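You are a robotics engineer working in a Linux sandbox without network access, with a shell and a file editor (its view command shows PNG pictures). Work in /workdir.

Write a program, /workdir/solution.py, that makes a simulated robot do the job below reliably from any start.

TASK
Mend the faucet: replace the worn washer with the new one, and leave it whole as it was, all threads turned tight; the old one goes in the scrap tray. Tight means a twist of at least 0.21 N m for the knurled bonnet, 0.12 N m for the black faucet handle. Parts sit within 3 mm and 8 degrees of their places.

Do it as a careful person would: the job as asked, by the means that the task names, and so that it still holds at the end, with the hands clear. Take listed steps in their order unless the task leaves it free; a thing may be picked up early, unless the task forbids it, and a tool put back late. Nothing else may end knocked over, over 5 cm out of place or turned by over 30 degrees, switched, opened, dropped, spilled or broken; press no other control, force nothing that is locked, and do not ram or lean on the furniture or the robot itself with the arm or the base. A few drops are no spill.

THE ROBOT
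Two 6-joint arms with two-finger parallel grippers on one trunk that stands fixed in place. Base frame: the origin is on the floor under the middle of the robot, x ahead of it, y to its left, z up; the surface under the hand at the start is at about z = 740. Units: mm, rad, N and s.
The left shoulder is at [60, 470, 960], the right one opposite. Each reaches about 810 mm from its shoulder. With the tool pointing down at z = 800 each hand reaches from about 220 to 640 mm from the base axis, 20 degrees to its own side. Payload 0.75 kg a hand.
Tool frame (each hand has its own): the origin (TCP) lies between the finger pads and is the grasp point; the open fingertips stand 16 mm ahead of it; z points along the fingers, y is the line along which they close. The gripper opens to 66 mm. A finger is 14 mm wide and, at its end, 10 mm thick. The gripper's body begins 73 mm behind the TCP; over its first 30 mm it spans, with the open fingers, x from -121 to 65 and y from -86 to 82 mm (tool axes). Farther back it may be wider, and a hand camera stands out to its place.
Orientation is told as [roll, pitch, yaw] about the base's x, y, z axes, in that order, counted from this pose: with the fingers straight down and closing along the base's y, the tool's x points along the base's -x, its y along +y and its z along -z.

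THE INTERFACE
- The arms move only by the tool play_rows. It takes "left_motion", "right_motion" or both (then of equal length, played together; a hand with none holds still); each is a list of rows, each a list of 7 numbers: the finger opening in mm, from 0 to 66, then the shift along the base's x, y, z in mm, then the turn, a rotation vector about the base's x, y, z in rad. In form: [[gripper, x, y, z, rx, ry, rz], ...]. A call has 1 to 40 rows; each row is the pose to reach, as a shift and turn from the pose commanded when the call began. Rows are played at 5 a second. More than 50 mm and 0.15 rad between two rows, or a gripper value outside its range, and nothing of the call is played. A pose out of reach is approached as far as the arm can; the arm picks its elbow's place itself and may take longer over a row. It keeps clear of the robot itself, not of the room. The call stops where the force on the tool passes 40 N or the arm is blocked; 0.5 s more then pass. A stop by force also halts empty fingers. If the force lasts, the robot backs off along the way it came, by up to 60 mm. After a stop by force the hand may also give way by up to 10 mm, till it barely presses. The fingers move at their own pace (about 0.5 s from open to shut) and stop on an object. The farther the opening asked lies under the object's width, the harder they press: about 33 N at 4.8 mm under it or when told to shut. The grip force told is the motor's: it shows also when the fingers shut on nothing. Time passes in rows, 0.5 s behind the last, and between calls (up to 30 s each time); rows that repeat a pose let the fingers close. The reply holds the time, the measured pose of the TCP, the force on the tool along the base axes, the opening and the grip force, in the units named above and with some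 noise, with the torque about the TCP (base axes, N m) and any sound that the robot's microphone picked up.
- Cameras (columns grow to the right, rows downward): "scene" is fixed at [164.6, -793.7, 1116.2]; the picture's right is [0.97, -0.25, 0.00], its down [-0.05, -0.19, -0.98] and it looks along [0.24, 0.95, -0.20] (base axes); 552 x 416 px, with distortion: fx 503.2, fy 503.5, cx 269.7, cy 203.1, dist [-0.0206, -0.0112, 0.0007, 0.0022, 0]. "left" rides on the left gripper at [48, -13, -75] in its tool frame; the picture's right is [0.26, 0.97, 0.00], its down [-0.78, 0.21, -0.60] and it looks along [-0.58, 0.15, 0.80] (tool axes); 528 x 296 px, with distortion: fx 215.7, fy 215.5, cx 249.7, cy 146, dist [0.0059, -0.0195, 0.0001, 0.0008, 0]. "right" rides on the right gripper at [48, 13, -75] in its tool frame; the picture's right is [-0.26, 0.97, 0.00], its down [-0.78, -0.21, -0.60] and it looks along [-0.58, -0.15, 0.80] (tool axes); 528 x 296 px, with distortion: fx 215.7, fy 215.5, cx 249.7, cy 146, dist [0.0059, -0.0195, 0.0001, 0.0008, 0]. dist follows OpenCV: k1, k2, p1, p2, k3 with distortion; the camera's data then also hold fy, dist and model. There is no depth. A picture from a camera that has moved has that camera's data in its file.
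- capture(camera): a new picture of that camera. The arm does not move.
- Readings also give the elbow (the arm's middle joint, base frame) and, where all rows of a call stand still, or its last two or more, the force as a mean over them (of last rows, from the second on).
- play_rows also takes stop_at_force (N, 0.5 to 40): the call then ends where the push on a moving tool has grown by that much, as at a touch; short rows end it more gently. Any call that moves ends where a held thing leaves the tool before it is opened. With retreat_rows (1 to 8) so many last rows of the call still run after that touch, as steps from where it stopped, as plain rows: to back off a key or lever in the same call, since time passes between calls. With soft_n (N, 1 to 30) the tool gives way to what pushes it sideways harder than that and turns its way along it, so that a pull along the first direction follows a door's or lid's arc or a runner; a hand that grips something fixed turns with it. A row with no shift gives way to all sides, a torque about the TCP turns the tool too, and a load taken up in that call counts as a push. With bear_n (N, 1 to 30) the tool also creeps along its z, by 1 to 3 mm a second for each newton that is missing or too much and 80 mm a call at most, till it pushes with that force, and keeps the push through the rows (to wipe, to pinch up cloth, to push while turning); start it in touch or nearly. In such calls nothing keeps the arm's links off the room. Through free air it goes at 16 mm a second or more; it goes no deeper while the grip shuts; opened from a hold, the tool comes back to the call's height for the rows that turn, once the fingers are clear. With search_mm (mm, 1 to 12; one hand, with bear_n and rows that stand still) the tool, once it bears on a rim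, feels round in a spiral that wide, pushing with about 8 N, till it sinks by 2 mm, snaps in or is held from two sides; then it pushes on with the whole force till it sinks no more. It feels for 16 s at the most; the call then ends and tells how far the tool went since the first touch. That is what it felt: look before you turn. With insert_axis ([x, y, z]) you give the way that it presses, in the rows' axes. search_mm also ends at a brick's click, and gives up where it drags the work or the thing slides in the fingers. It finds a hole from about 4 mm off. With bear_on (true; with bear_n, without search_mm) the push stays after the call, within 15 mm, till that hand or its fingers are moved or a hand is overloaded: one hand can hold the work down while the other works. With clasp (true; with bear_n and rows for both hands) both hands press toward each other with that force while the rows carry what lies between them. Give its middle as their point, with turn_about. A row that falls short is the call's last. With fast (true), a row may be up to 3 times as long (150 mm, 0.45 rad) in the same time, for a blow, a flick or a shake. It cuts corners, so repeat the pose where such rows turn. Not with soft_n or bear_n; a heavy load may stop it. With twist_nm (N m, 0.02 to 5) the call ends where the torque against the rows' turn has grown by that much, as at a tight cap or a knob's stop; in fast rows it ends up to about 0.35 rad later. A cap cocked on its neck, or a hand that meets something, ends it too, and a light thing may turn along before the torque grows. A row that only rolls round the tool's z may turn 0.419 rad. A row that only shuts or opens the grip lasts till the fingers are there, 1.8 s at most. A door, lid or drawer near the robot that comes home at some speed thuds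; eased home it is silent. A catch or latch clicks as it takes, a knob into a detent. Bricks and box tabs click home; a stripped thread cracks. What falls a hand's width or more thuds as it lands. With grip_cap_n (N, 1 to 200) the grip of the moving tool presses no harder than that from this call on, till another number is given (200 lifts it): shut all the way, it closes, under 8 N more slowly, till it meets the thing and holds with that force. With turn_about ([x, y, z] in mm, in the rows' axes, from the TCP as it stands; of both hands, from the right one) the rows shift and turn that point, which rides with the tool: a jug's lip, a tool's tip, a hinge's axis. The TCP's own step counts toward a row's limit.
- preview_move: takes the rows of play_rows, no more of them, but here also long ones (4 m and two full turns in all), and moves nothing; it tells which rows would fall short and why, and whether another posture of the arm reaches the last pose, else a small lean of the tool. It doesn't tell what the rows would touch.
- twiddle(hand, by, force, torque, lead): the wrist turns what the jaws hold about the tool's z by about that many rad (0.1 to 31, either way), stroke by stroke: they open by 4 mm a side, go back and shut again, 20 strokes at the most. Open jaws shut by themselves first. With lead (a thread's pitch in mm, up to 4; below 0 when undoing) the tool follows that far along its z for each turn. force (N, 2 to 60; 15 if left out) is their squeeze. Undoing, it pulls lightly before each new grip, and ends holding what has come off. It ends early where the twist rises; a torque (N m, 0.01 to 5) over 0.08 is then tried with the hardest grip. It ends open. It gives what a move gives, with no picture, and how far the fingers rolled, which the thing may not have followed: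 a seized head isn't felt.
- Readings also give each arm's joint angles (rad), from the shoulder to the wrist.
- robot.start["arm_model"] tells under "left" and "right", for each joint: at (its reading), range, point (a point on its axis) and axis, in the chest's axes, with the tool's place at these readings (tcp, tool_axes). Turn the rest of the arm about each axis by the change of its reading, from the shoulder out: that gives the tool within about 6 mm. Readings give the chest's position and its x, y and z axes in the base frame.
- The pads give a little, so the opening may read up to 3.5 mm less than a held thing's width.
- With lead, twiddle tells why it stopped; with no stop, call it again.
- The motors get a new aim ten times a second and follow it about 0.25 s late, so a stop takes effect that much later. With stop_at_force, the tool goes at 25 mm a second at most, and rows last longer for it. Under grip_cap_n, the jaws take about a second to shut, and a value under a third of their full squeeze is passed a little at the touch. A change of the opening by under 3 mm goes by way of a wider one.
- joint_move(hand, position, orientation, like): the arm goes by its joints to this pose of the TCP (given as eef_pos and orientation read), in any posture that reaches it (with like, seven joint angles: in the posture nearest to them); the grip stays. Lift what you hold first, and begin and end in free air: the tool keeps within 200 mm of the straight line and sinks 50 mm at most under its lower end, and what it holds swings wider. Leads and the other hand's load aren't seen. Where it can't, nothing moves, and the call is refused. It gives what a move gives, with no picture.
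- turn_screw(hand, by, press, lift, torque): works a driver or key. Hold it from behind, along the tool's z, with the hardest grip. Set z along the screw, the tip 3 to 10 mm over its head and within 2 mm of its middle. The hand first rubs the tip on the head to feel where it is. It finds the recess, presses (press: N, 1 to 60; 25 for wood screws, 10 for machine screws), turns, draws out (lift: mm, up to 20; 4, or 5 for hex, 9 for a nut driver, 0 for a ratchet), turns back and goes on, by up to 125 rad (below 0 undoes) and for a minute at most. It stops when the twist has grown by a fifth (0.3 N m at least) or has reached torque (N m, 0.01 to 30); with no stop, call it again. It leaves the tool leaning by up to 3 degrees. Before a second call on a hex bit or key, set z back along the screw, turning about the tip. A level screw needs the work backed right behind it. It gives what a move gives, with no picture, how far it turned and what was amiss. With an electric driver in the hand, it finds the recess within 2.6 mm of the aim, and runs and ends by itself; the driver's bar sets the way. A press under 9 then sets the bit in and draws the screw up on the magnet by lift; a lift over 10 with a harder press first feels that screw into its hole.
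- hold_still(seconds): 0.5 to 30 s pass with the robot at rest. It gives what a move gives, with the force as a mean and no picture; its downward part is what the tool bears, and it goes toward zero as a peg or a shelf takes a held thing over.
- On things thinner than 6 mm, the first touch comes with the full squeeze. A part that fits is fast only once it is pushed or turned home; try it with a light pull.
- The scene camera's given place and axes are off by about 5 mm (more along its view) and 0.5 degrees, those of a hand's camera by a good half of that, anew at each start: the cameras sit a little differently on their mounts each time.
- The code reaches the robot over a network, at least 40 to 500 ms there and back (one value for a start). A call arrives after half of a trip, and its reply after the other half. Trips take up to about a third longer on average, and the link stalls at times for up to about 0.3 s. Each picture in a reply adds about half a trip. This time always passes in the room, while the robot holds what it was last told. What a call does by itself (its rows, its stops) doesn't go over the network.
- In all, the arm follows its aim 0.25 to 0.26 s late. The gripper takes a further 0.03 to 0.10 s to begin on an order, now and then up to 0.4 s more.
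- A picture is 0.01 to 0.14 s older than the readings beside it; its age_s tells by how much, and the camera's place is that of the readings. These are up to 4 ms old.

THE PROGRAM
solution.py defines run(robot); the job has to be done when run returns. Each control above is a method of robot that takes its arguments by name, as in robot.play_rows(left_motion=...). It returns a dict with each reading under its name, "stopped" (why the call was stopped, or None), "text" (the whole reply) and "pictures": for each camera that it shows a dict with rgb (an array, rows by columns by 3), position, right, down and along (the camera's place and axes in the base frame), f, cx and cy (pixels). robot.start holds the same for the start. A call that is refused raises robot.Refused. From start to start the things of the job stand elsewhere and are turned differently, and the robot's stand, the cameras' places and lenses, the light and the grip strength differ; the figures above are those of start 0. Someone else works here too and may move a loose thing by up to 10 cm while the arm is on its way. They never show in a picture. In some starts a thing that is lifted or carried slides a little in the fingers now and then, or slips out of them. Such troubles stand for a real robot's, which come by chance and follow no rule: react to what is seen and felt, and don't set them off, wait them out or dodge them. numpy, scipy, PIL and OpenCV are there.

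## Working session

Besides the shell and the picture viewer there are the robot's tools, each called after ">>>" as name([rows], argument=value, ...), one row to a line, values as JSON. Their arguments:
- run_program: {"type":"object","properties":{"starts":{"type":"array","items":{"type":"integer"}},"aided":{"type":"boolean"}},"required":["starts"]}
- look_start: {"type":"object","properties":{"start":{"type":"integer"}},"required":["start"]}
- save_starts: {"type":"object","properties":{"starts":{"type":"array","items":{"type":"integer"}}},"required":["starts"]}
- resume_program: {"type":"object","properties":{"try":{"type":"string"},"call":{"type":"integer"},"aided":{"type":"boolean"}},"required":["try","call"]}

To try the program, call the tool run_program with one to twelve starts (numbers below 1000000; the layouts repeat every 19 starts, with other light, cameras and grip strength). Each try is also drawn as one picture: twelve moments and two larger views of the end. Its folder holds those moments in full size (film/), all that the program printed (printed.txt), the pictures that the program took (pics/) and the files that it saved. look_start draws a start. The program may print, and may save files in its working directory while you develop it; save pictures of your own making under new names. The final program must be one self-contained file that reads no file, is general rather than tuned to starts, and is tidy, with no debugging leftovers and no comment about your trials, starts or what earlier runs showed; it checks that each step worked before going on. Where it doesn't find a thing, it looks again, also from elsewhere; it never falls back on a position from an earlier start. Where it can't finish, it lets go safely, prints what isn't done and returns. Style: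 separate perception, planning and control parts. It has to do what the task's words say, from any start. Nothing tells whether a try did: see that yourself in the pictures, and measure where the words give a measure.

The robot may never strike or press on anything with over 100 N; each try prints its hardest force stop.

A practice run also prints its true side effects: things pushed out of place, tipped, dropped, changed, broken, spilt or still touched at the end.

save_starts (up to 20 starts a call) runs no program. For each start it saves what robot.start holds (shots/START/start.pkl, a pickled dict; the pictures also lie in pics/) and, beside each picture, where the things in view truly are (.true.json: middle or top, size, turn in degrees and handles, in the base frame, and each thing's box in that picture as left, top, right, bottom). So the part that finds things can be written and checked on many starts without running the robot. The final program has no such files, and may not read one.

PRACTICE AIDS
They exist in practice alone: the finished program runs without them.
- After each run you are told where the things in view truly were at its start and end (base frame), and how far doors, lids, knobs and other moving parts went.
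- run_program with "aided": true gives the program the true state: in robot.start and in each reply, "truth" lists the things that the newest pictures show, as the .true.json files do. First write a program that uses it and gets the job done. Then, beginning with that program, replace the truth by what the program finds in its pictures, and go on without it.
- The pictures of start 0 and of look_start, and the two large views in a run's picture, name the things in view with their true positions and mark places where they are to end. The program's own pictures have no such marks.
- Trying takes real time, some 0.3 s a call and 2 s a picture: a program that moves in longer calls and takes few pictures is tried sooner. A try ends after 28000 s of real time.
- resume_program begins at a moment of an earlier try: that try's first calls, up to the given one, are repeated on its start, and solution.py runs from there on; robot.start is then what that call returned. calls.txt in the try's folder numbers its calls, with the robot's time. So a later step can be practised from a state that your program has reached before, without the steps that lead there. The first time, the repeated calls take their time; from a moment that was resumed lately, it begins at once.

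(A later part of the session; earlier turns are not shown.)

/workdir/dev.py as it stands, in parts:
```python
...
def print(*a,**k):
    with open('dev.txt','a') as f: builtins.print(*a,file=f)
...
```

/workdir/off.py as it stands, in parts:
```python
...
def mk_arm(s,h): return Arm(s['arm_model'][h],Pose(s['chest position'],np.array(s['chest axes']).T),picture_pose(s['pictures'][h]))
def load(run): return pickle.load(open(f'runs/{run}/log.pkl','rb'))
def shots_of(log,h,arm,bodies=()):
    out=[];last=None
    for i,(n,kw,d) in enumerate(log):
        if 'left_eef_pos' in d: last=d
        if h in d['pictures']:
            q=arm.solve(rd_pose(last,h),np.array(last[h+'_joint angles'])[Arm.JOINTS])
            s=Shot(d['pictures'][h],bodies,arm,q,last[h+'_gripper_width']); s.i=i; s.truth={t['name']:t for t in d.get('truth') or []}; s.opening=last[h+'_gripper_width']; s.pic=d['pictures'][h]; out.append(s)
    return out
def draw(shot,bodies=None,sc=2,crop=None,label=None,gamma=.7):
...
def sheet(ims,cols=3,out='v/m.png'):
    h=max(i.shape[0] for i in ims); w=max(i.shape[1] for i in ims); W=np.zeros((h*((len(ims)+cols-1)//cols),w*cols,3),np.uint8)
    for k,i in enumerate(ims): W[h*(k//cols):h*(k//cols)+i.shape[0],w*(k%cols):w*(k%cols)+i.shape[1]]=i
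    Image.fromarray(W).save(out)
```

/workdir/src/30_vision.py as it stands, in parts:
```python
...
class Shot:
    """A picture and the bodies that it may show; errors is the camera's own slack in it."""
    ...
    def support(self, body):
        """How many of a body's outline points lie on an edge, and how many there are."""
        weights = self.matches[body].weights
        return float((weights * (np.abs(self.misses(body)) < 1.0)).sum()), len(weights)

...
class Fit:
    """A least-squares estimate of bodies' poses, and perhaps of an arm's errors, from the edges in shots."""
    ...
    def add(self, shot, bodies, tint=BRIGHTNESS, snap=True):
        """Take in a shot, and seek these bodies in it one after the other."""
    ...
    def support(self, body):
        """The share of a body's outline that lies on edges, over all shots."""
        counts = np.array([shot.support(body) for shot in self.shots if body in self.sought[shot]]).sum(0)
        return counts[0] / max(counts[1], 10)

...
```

View /workdir/v/m.png

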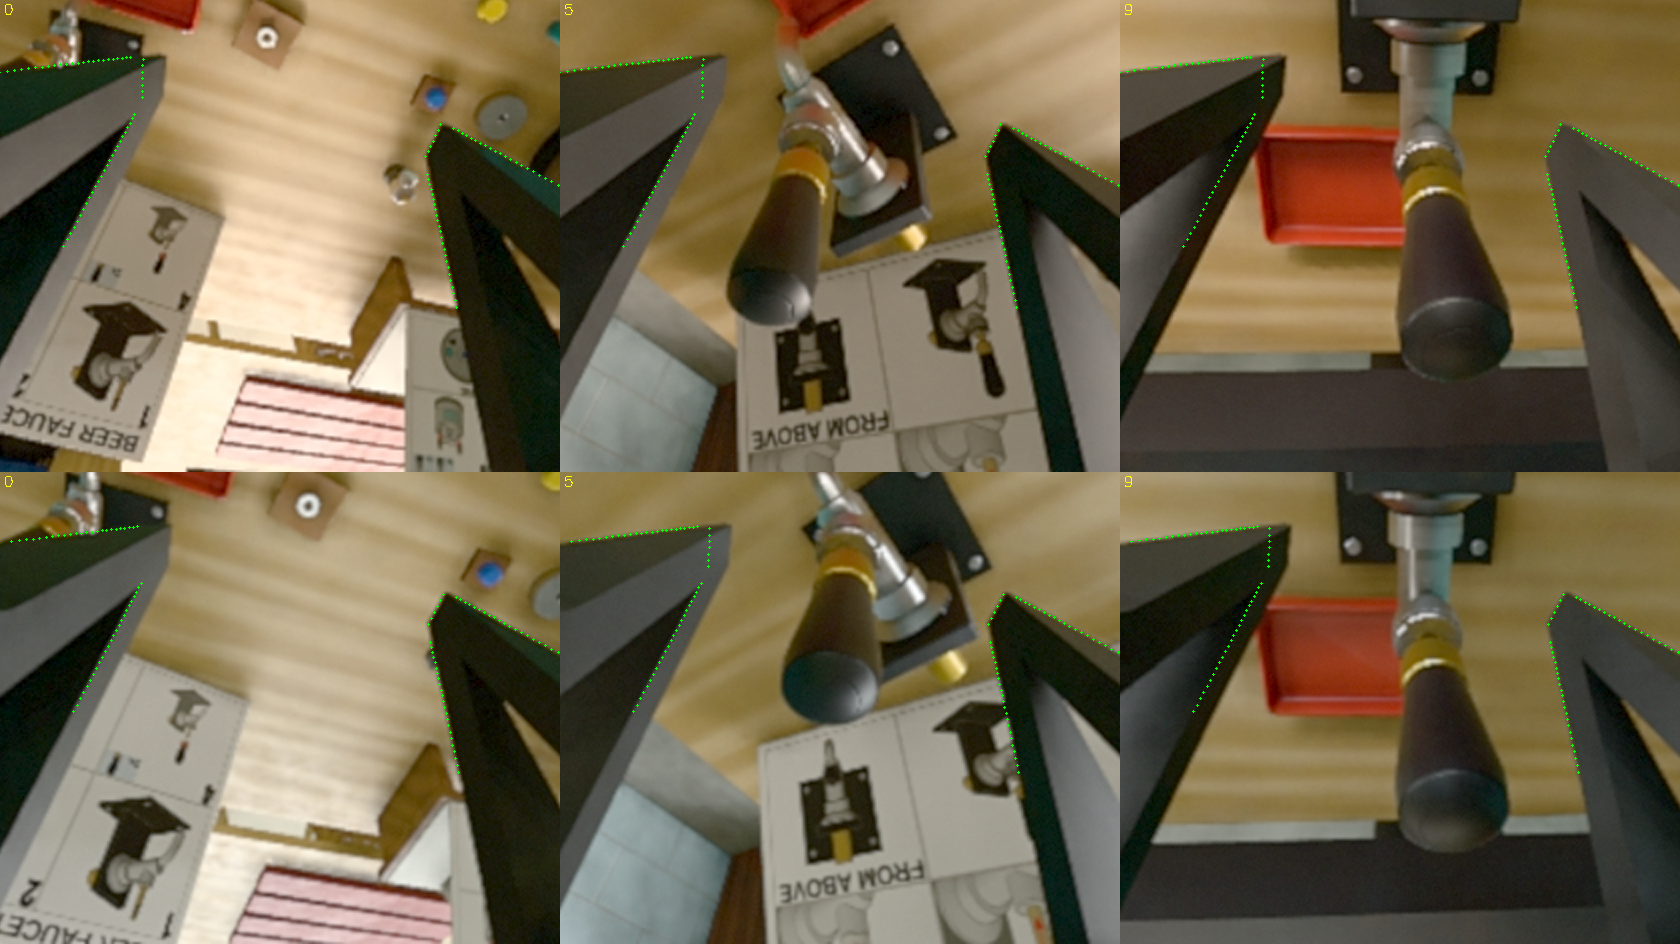

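```bash
cd /workdir; cat > t13.py <<'E'
from off import *
for st in (1,20,4,5,8,11,14,17):
    log=load(f'011_start{st}'); s0=log[0][2]
    for h in ('left','right'):
      for tint in ((1,0,-1),(1.3,.3,-1)):
        out=[]
        for k in range(5):
            arm=mk_arm(s0,h); shots=[s for s in shots_of(log,h,arm,[]) if s.opening>60]
            if k>=len(shots): break
            s=shots[k]; fit=Fit([arm]); fit.add(s,[s.fingers],tint)
            out.append('%s %.2f'%(arm.errors[6:9].round(1),fit.support(s.fingers)))
        print(st,h[0],' '.join(out))
E
OMP_NUM_THREADS=1 python t13.py | sed 's/  */ /g'
```

```text
1 l [ 3. -1.5 -3. ] 0.78 [ 2.9 -1.5 -3.2] 0.82 [ 3. -1.5 -2.9] 0.65 [ 2.9 -1.4 -3.1] 1.00 [ 5.3 -2.3 -0.5] 0.36
1 l [ 3. -1.5 -3. ] 0.78 [ 2.9 -1.5 -3.2] 0.82 [ 3. -1.5 -2.9] 0.65 [ 2.9 -1.4 -3.1] 1.00 [ 1.5 1.4 10. ] 0.50
1 r [ 6.6 3.9 -4.6] 0.89 [ 6.6 3.9 -4.6] 0.77 [ 6.6 3.8 -4.5] 0.68
1 r [ 1.9 5.1 10.4] 0.65 [ 6.6 3.9 -4.6] 0.77 [ 6.6 3.8 -4.6] 0.76
20 l [ 3.4 -2.3 -4.9] 0.83 [ 3.5 -2.5 -4.9] 1.00 [ 3.5 -2.3 -4.8] 0.83 [ 3.5 -2.3 -4.9] 1.00 [ 3.4 -2.2 -4.4] 0.51
20 l [1.3 0.9 1.7] 0.70 [ 3.5 -2.5 -4.9] 1.00 [ 3.5 -2.3 -4.8] 0.83 [ 3.5 -2.3 -4.9] 1.00 [1.3 0.1 3.8] 0.70
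20 r [ 2.2 -1. -1.8] 0.90 [ 2.1 -0.8 -1.7] 0.94 [ 2.2 -0.8 -1.7] 0.88
20 r [ 2.2 -1. -1.8] 0.90 [ 2.2 -0.9 -1.7] 0.94 [ 2.2 -0.8 -1.7] 0.88
4 l [ 2.6 -3.4 -3.8] 0.77 [ 2.8 -3.5 -3.5] 0.90 [ 2.6 -3.6 -3.5] 0.80 [ 2.6 -3.3 -3.5] 0.85 [0.7 0.2 3. ] 0.92
4 l [0.8 0.2 3. ] 0.91 [ 2.8 -3.5 -3.5] 0.90 [ 2.6 -3.6 -3.4] 0.80 [ 2.6 -3.3 -3.5] 0.85 [ 2.6 -3.5 -3.6] 0.99
4 r [ 0.8 -0.3 7.4] 0.88 [ 4. 2.7 -2.7] 0.74 [6.2 3.7 1.3] 0.19 [2.7 3.4 0.7] 0.82 [ 4.6 2.8 -3.7] 0.55
4 r [ 0.8 -0.2 7.4] 0.88 [2.6 3.5 0.9] 0.98 [4.6 2.8 1.9] 0.38 [2.7 3.4 0.6] 0.82 [ 4.7 2.8 -3.8] 0.54
5 l [ 0.7 2.7 -0.4] 0.86 [ 0.6 2.6 -0.3] 0.88 [ 0.7 2.7 -0.4] 0.93 [ 2.8 3. -4.7] 0.53
5 l [ 0.7 2.6 -0.4] 0.86 [ 0.6 2.6 -0.3] 0.88 [ 0.6 2.6 -0.3] 0.93 [ 1.9 2.9 -3.2] 0.54
5 r [9.1 7.8 8.2] 0.16 [-3.9 -2.2 -0.7] 0.73 [-5.4 -1.3 3.9] 0.98 [-1.2 1.3 -0.8] 0.13 [-5.4 -1.3 3.9] 0.93
5 r [-5.4 -1.3 3.7] 0.81 [-5.4 -1.2 3.8] 0.96 [-5.4 -1.2 3.9] 0.98 [-5.5 -1.2 4. ] 0.79 [-5.4 -1.3 3.9] 0.93
8 l [-3.2 -1.5 10.1] 0.68 [ 5.6 2.5 -11.7] 0.61 [ 1.5 1.3 -2.2] 0.77 [ 3.8 1.8 -7.2] 0.42
8 l [-1. 5.2 5.5] 0.87 [ 1.3 1.1 -2.3] 0.93 [ 1.5 1.3 -2.2] 0.77 [ 1.5 0.9 -2.4] 0.44
8 r [-5.3 -5.2 7.6] 0.91 [-3.1 -1.4 -0.4] 1.00 [ 0. -2.5 2.4] 0.29 [-3.2 -1.6 -0.7] 0.64 [-0.5 -2.8 -8.3] 0.63
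8 r [-3.1 -1.4 -0.3] 0.91 [-3.1 -1.4 -0.4] 1.00 [-0.9 -2.2 1.5] 0.28 [-2.3 -2.1 -3.5] 0.61 [-7.5 -0. 9.7] 0.70
11 l [0.2 1.2 1.7] 0.79 [ 3.3 1.8 -4.8] 0.57 [0. 1.1 2.1] 0.86 [0.1 0.9 1.9] 0.94 [0.2 1. 1.9] 0.98
11 l [0.2 1.2 1.7] 0.79 [ 3.1 1.8 -4.6] 0.58 [0. 1.1 2.1] 0.86 [0.1 0.9 1.9] 0.94 [0.2 1. 1.9] 0.98
11 r [ 1.2 -5.9 2. ] 0.24 [-4.2 0.6 -0.4] 0.88 [-0.3 1.6 -2.6] 0.11 [-4.3 0.6 -0.6] 0.88 [-3.8 0.4 0.3] 0.33
11 r [-6.1 -3.2 7.1] 0.88 [-4.2 0.6 -0.4] 0.88 [-4.3 0.7 -0.2] 0.79 [-4.3 0.6 -0.5] 0.88 [-4.1 0.4 -0.6] 0.77
14 l [ 2.6 0.3 -4. ] 0.76 [3.8 0.8 0.9] 0.45 [ 2.5 0.3 -4. ] 0.86 [3.5 0.7 2.5] 0.46 [3.5 0.6 1.6] 0.48
14 l [ 2.6 0.3 -4. ] 0.77 [ 2.7 0.6 -4.2] 0.82 [ 2.5 0.3 -4. ] 0.86 [ 2.5 0.4 -4.1] 0.98 [3.4 0.6 0.9] 0.50
14 r [ 2.1 -0.1 -2.9] 0.84 [ 2.1 0. -2.8] 0.87 [ 2.1 0. -2.8] 0.85 [ 2. -0.1 -3. ] 0.83 [ 2.1 -0.2 -3. ] 0.69
14 r [ 2.1 -0.1 -2.9] 0.83 [ 2.1 0. -2.8] 0.88 [ 2.1 0. -2.8] 0.85 [ 3.3 -0.8 -2. ] 0.42 [ 2.1 -0.2 -3. ] 0.69
17 l [-5.8 0. 1.4] 0.68 [ -1. 2. -10.7] 0.54 [-3.1 0.9 -4.1] 0.45 [-5.9 0.1 1.6] 0.94
17 l [-6.2 0.6 2.7] 0.62 [-3.5 0.4 -3. ] 0.67 [-5.9 0.2 1.8] 0.88 [-5.9 0.1 1.6] 0.94
17 r [-1.9 -4.8 2. ] 0.88 [-5.1 1. -0.1] 0.46 [ 1.5 -5.5 -4.4] 0.43 [ 0.3 -1. -5.9] 0.83 [5.7 1.2 1.9] 0.30
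17 r [ 0.5 -1.1 -5.7] 1.00 [-4.3 2. 7.1] 0.93 [ 0.4 -1.1 -5.6] 0.88 [ 0.4 -1. -5.9] 0.83 [-5.3 1.1 -1. ] 0.43
```

```bash
cd /workdir; cat > t13.py <<'E'
from off import *
ims=[]
for st in (1,20,4,5,8,11,14,17):
    log=load(f'011_start{st}'); s0=log[0][2]
    for h in ('left','right'):
        out=[]
        for k in (2,3,4,6):
            arm=mk_arm(s0,h); arm.spread[6:9]=3.5; shots=[s for s in shots_of(log,h,arm,[]) if s.opening>60]
            if k>len(shots): break
            rgb=np.max([s.pic['rgb'] for s in shots[:k]],0); rgb=np.maximum(rgb,.5*np.median(rgb[:60],(0,1)))
            s=Shot({**shots[0].pic,'rgb':rgb},[],arm,shots[0].angles,shots[0].opening)
            fit=Fit([arm]); fit.add(s,[s.fingers])
            out.append('%s %.2f'%(arm.errors[6:9].round(1),fit.support(s.fingers)))
            if k==3 and len(ims)<6: ims.append(draw(s,sc=1,gamma=1))
        print(st,h[0],' '.join(out))
sheet(ims,3)
E
OMP_NUM_THREADS=1 python t13.py | sed 's/  */ /g'
```

```text
1 l [ 3.4 -1.3 -4.1] 0.73 [ 3.5 -1.4 -4.2] 0.82 [ 3.5 -1.4 -4.4] 0.85 [1.1 2.3 2.6] 0.88
1 r [ 6.9 4. -5.7] 0.78 [ 6.8 4.1 -5.2] 0.94
20 l [ 3.7 -2.3 -5.9] 0.93 [ 3.8 -2.3 -6.1] 0.93 [ 3.9 -2.2 -6.2] 0.92 [ 3.8 -2.4 -6.1] 0.95
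20 r [ 2.4 -0.9 -2.4] 0.97 [ 2.3 -0.9 -2.4] 1.00
4 l [ 2.8 -3.5 -4.2] 0.90 [ 2.7 -3.6 -4. ] 0.98 [ 2.7 -3.6 -4.1] 1.00 [ 2.7 -3.6 -4.1] 1.00
4 r [2.9 3.5 0.2] 0.99 [2.9 3.5 0.3] 1.00 [3. 3.4 0.2] 1.00 [2.8 3.6 0.3] 0.82
5 l [ 1. 2.7 -1.4] 0.85 [ 0.9 2.7 -1.4] 0.89 [ 0.9 2.6 -1.4] 0.91
5 r [-5.4 -1.2 3.2] 1.00 [-5.4 -1.2 3.3] 1.00 [-5.4 -1.2 3.3] 1.00 [-5.3 -1.2 3.2] 1.00
8 l [ 1.4 1.3 -2.9] 0.94 [ 1.6 1.3 -2.9] 0.98 [ 1.6 1.3 -3.1] 0.98
8 r [-2.9 -1.4 -1.9] 0.95 [-2.9 -1.4 -1.9] 0.95 [-3.2 -1.5 -1.9] 0.93 [-3.2 -1.6 -1.9] 0.95
11 l [0.3 0.9 1.3] 0.85 [0.2 0.8 1.3] 0.97 [0.3 0.8 1.2] 0.99
11 r [-4.1 0.6 -1.2] 1.00 [-4.1 0.6 -1.1] 1.00 [-4.1 0.7 -1.2] 0.98 [-4.1 0.6 -1.1] 0.98
14 l [ 3.1 0.5 -5.3] 0.87 [ 3. 0.3 -5.6] 0.89 [ 3. 0.4 -5.7] 0.90
14 r [ 2.2 -0.2 -3.7] 0.93 [ 2.2 -0.1 -3.7] 0.97 [ 2.2 -0.2 -3.8] 0.97 [ 2.3 -0.1 -4. ] 0.95
17 l [-5.8 0. 0.7] 0.88 [-5.7 -0.1 0.9] 0.98 [-5.7 -0.1 0.6] 0.95
17 r [ 0.6 -1.3 -6.4] 1.00 [ 0.6 -1.2 -6.5] 0.99 [ 0.6 -1.1 -6.7] 0.99 [ 0.6 -1.3 -6.6] 1.00
```

View /workdir/v/m.png

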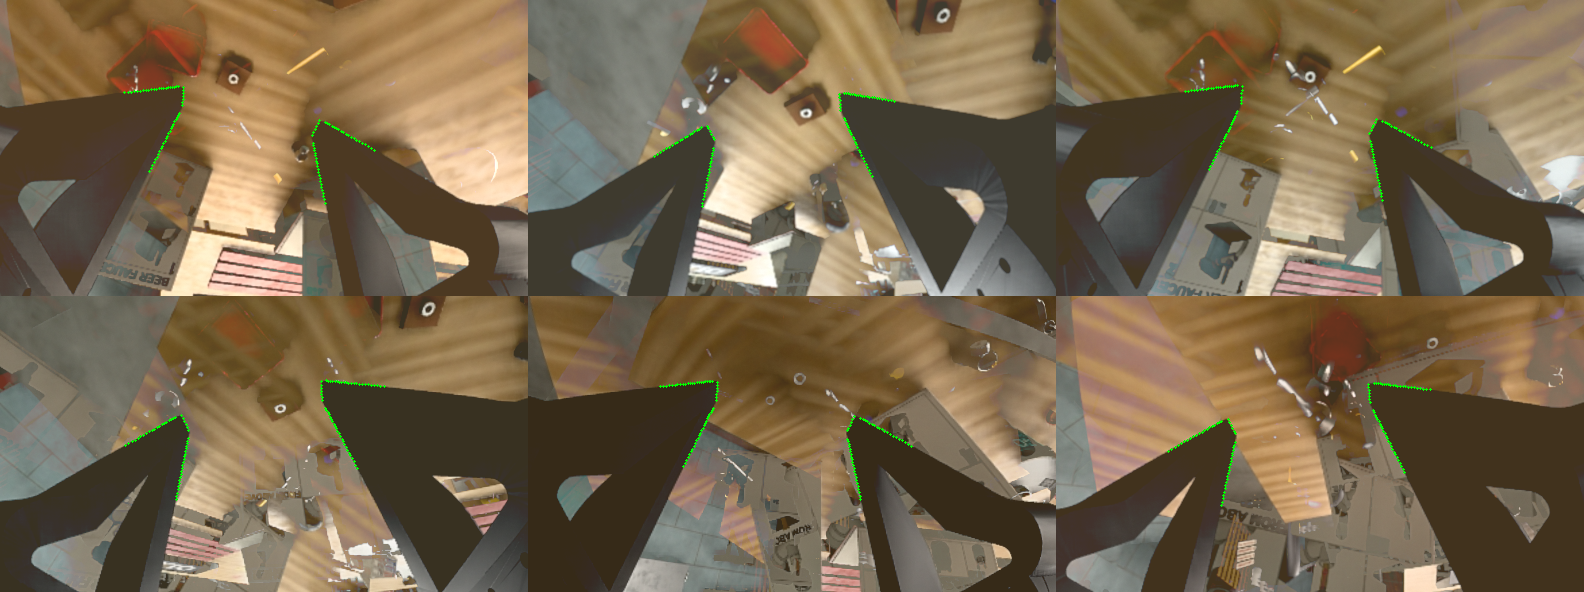

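```bash
cd /workdir; cat > t13.py <<'E'
from off import *
for name,f,fl in (('max',np.max,.5),('max',np.max,.65),('mean',np.mean,.5),('mean',np.mean,.65)):
  bad=0;n=0
  for st in (1,20,4,5,8,11,14,17):
    log=load(f'011_start{st}'); s0=log[0][2]
    for h in ('left','right'):
        out=[]
        for ks in ((0,1),(0,2),(1,2),(0,1,2),(0,),(1,)):
            arm=mk_arm(s0,h); arm.spread[6:9]=3.5; shots=[s for s in shots_of(log,h,arm,[]) if s.opening>60]
            rgb=f([shots[k].pic['rgb'] for k in ks],0); rgb=np.maximum(rgb,fl*np.median(rgb[:60],(0,1)))
            s=Shot({**shots[0].pic,'rgb':rgb},[],arm,shots[0].angles,shots[0].opening)
            fit=Fit([arm]); fit.add(s,[s.fingers]); out.append(arm.errors[6:9].copy())
        d=np.linalg.norm(out-np.median(out,0),axis=1)>2; bad=bad+d*1
  print(name,fl,bad,flush=True)
E
OMP_NUM_THREADS=1 python t13.py
```

```text
max 0.5 [0 0 0 0 3 2]
max 0.65 [0 1 0 0 3 2]
mean 0.5 [0 3 0 0 2 3]
mean 0.65 [0 2 0 0 4 2]
```

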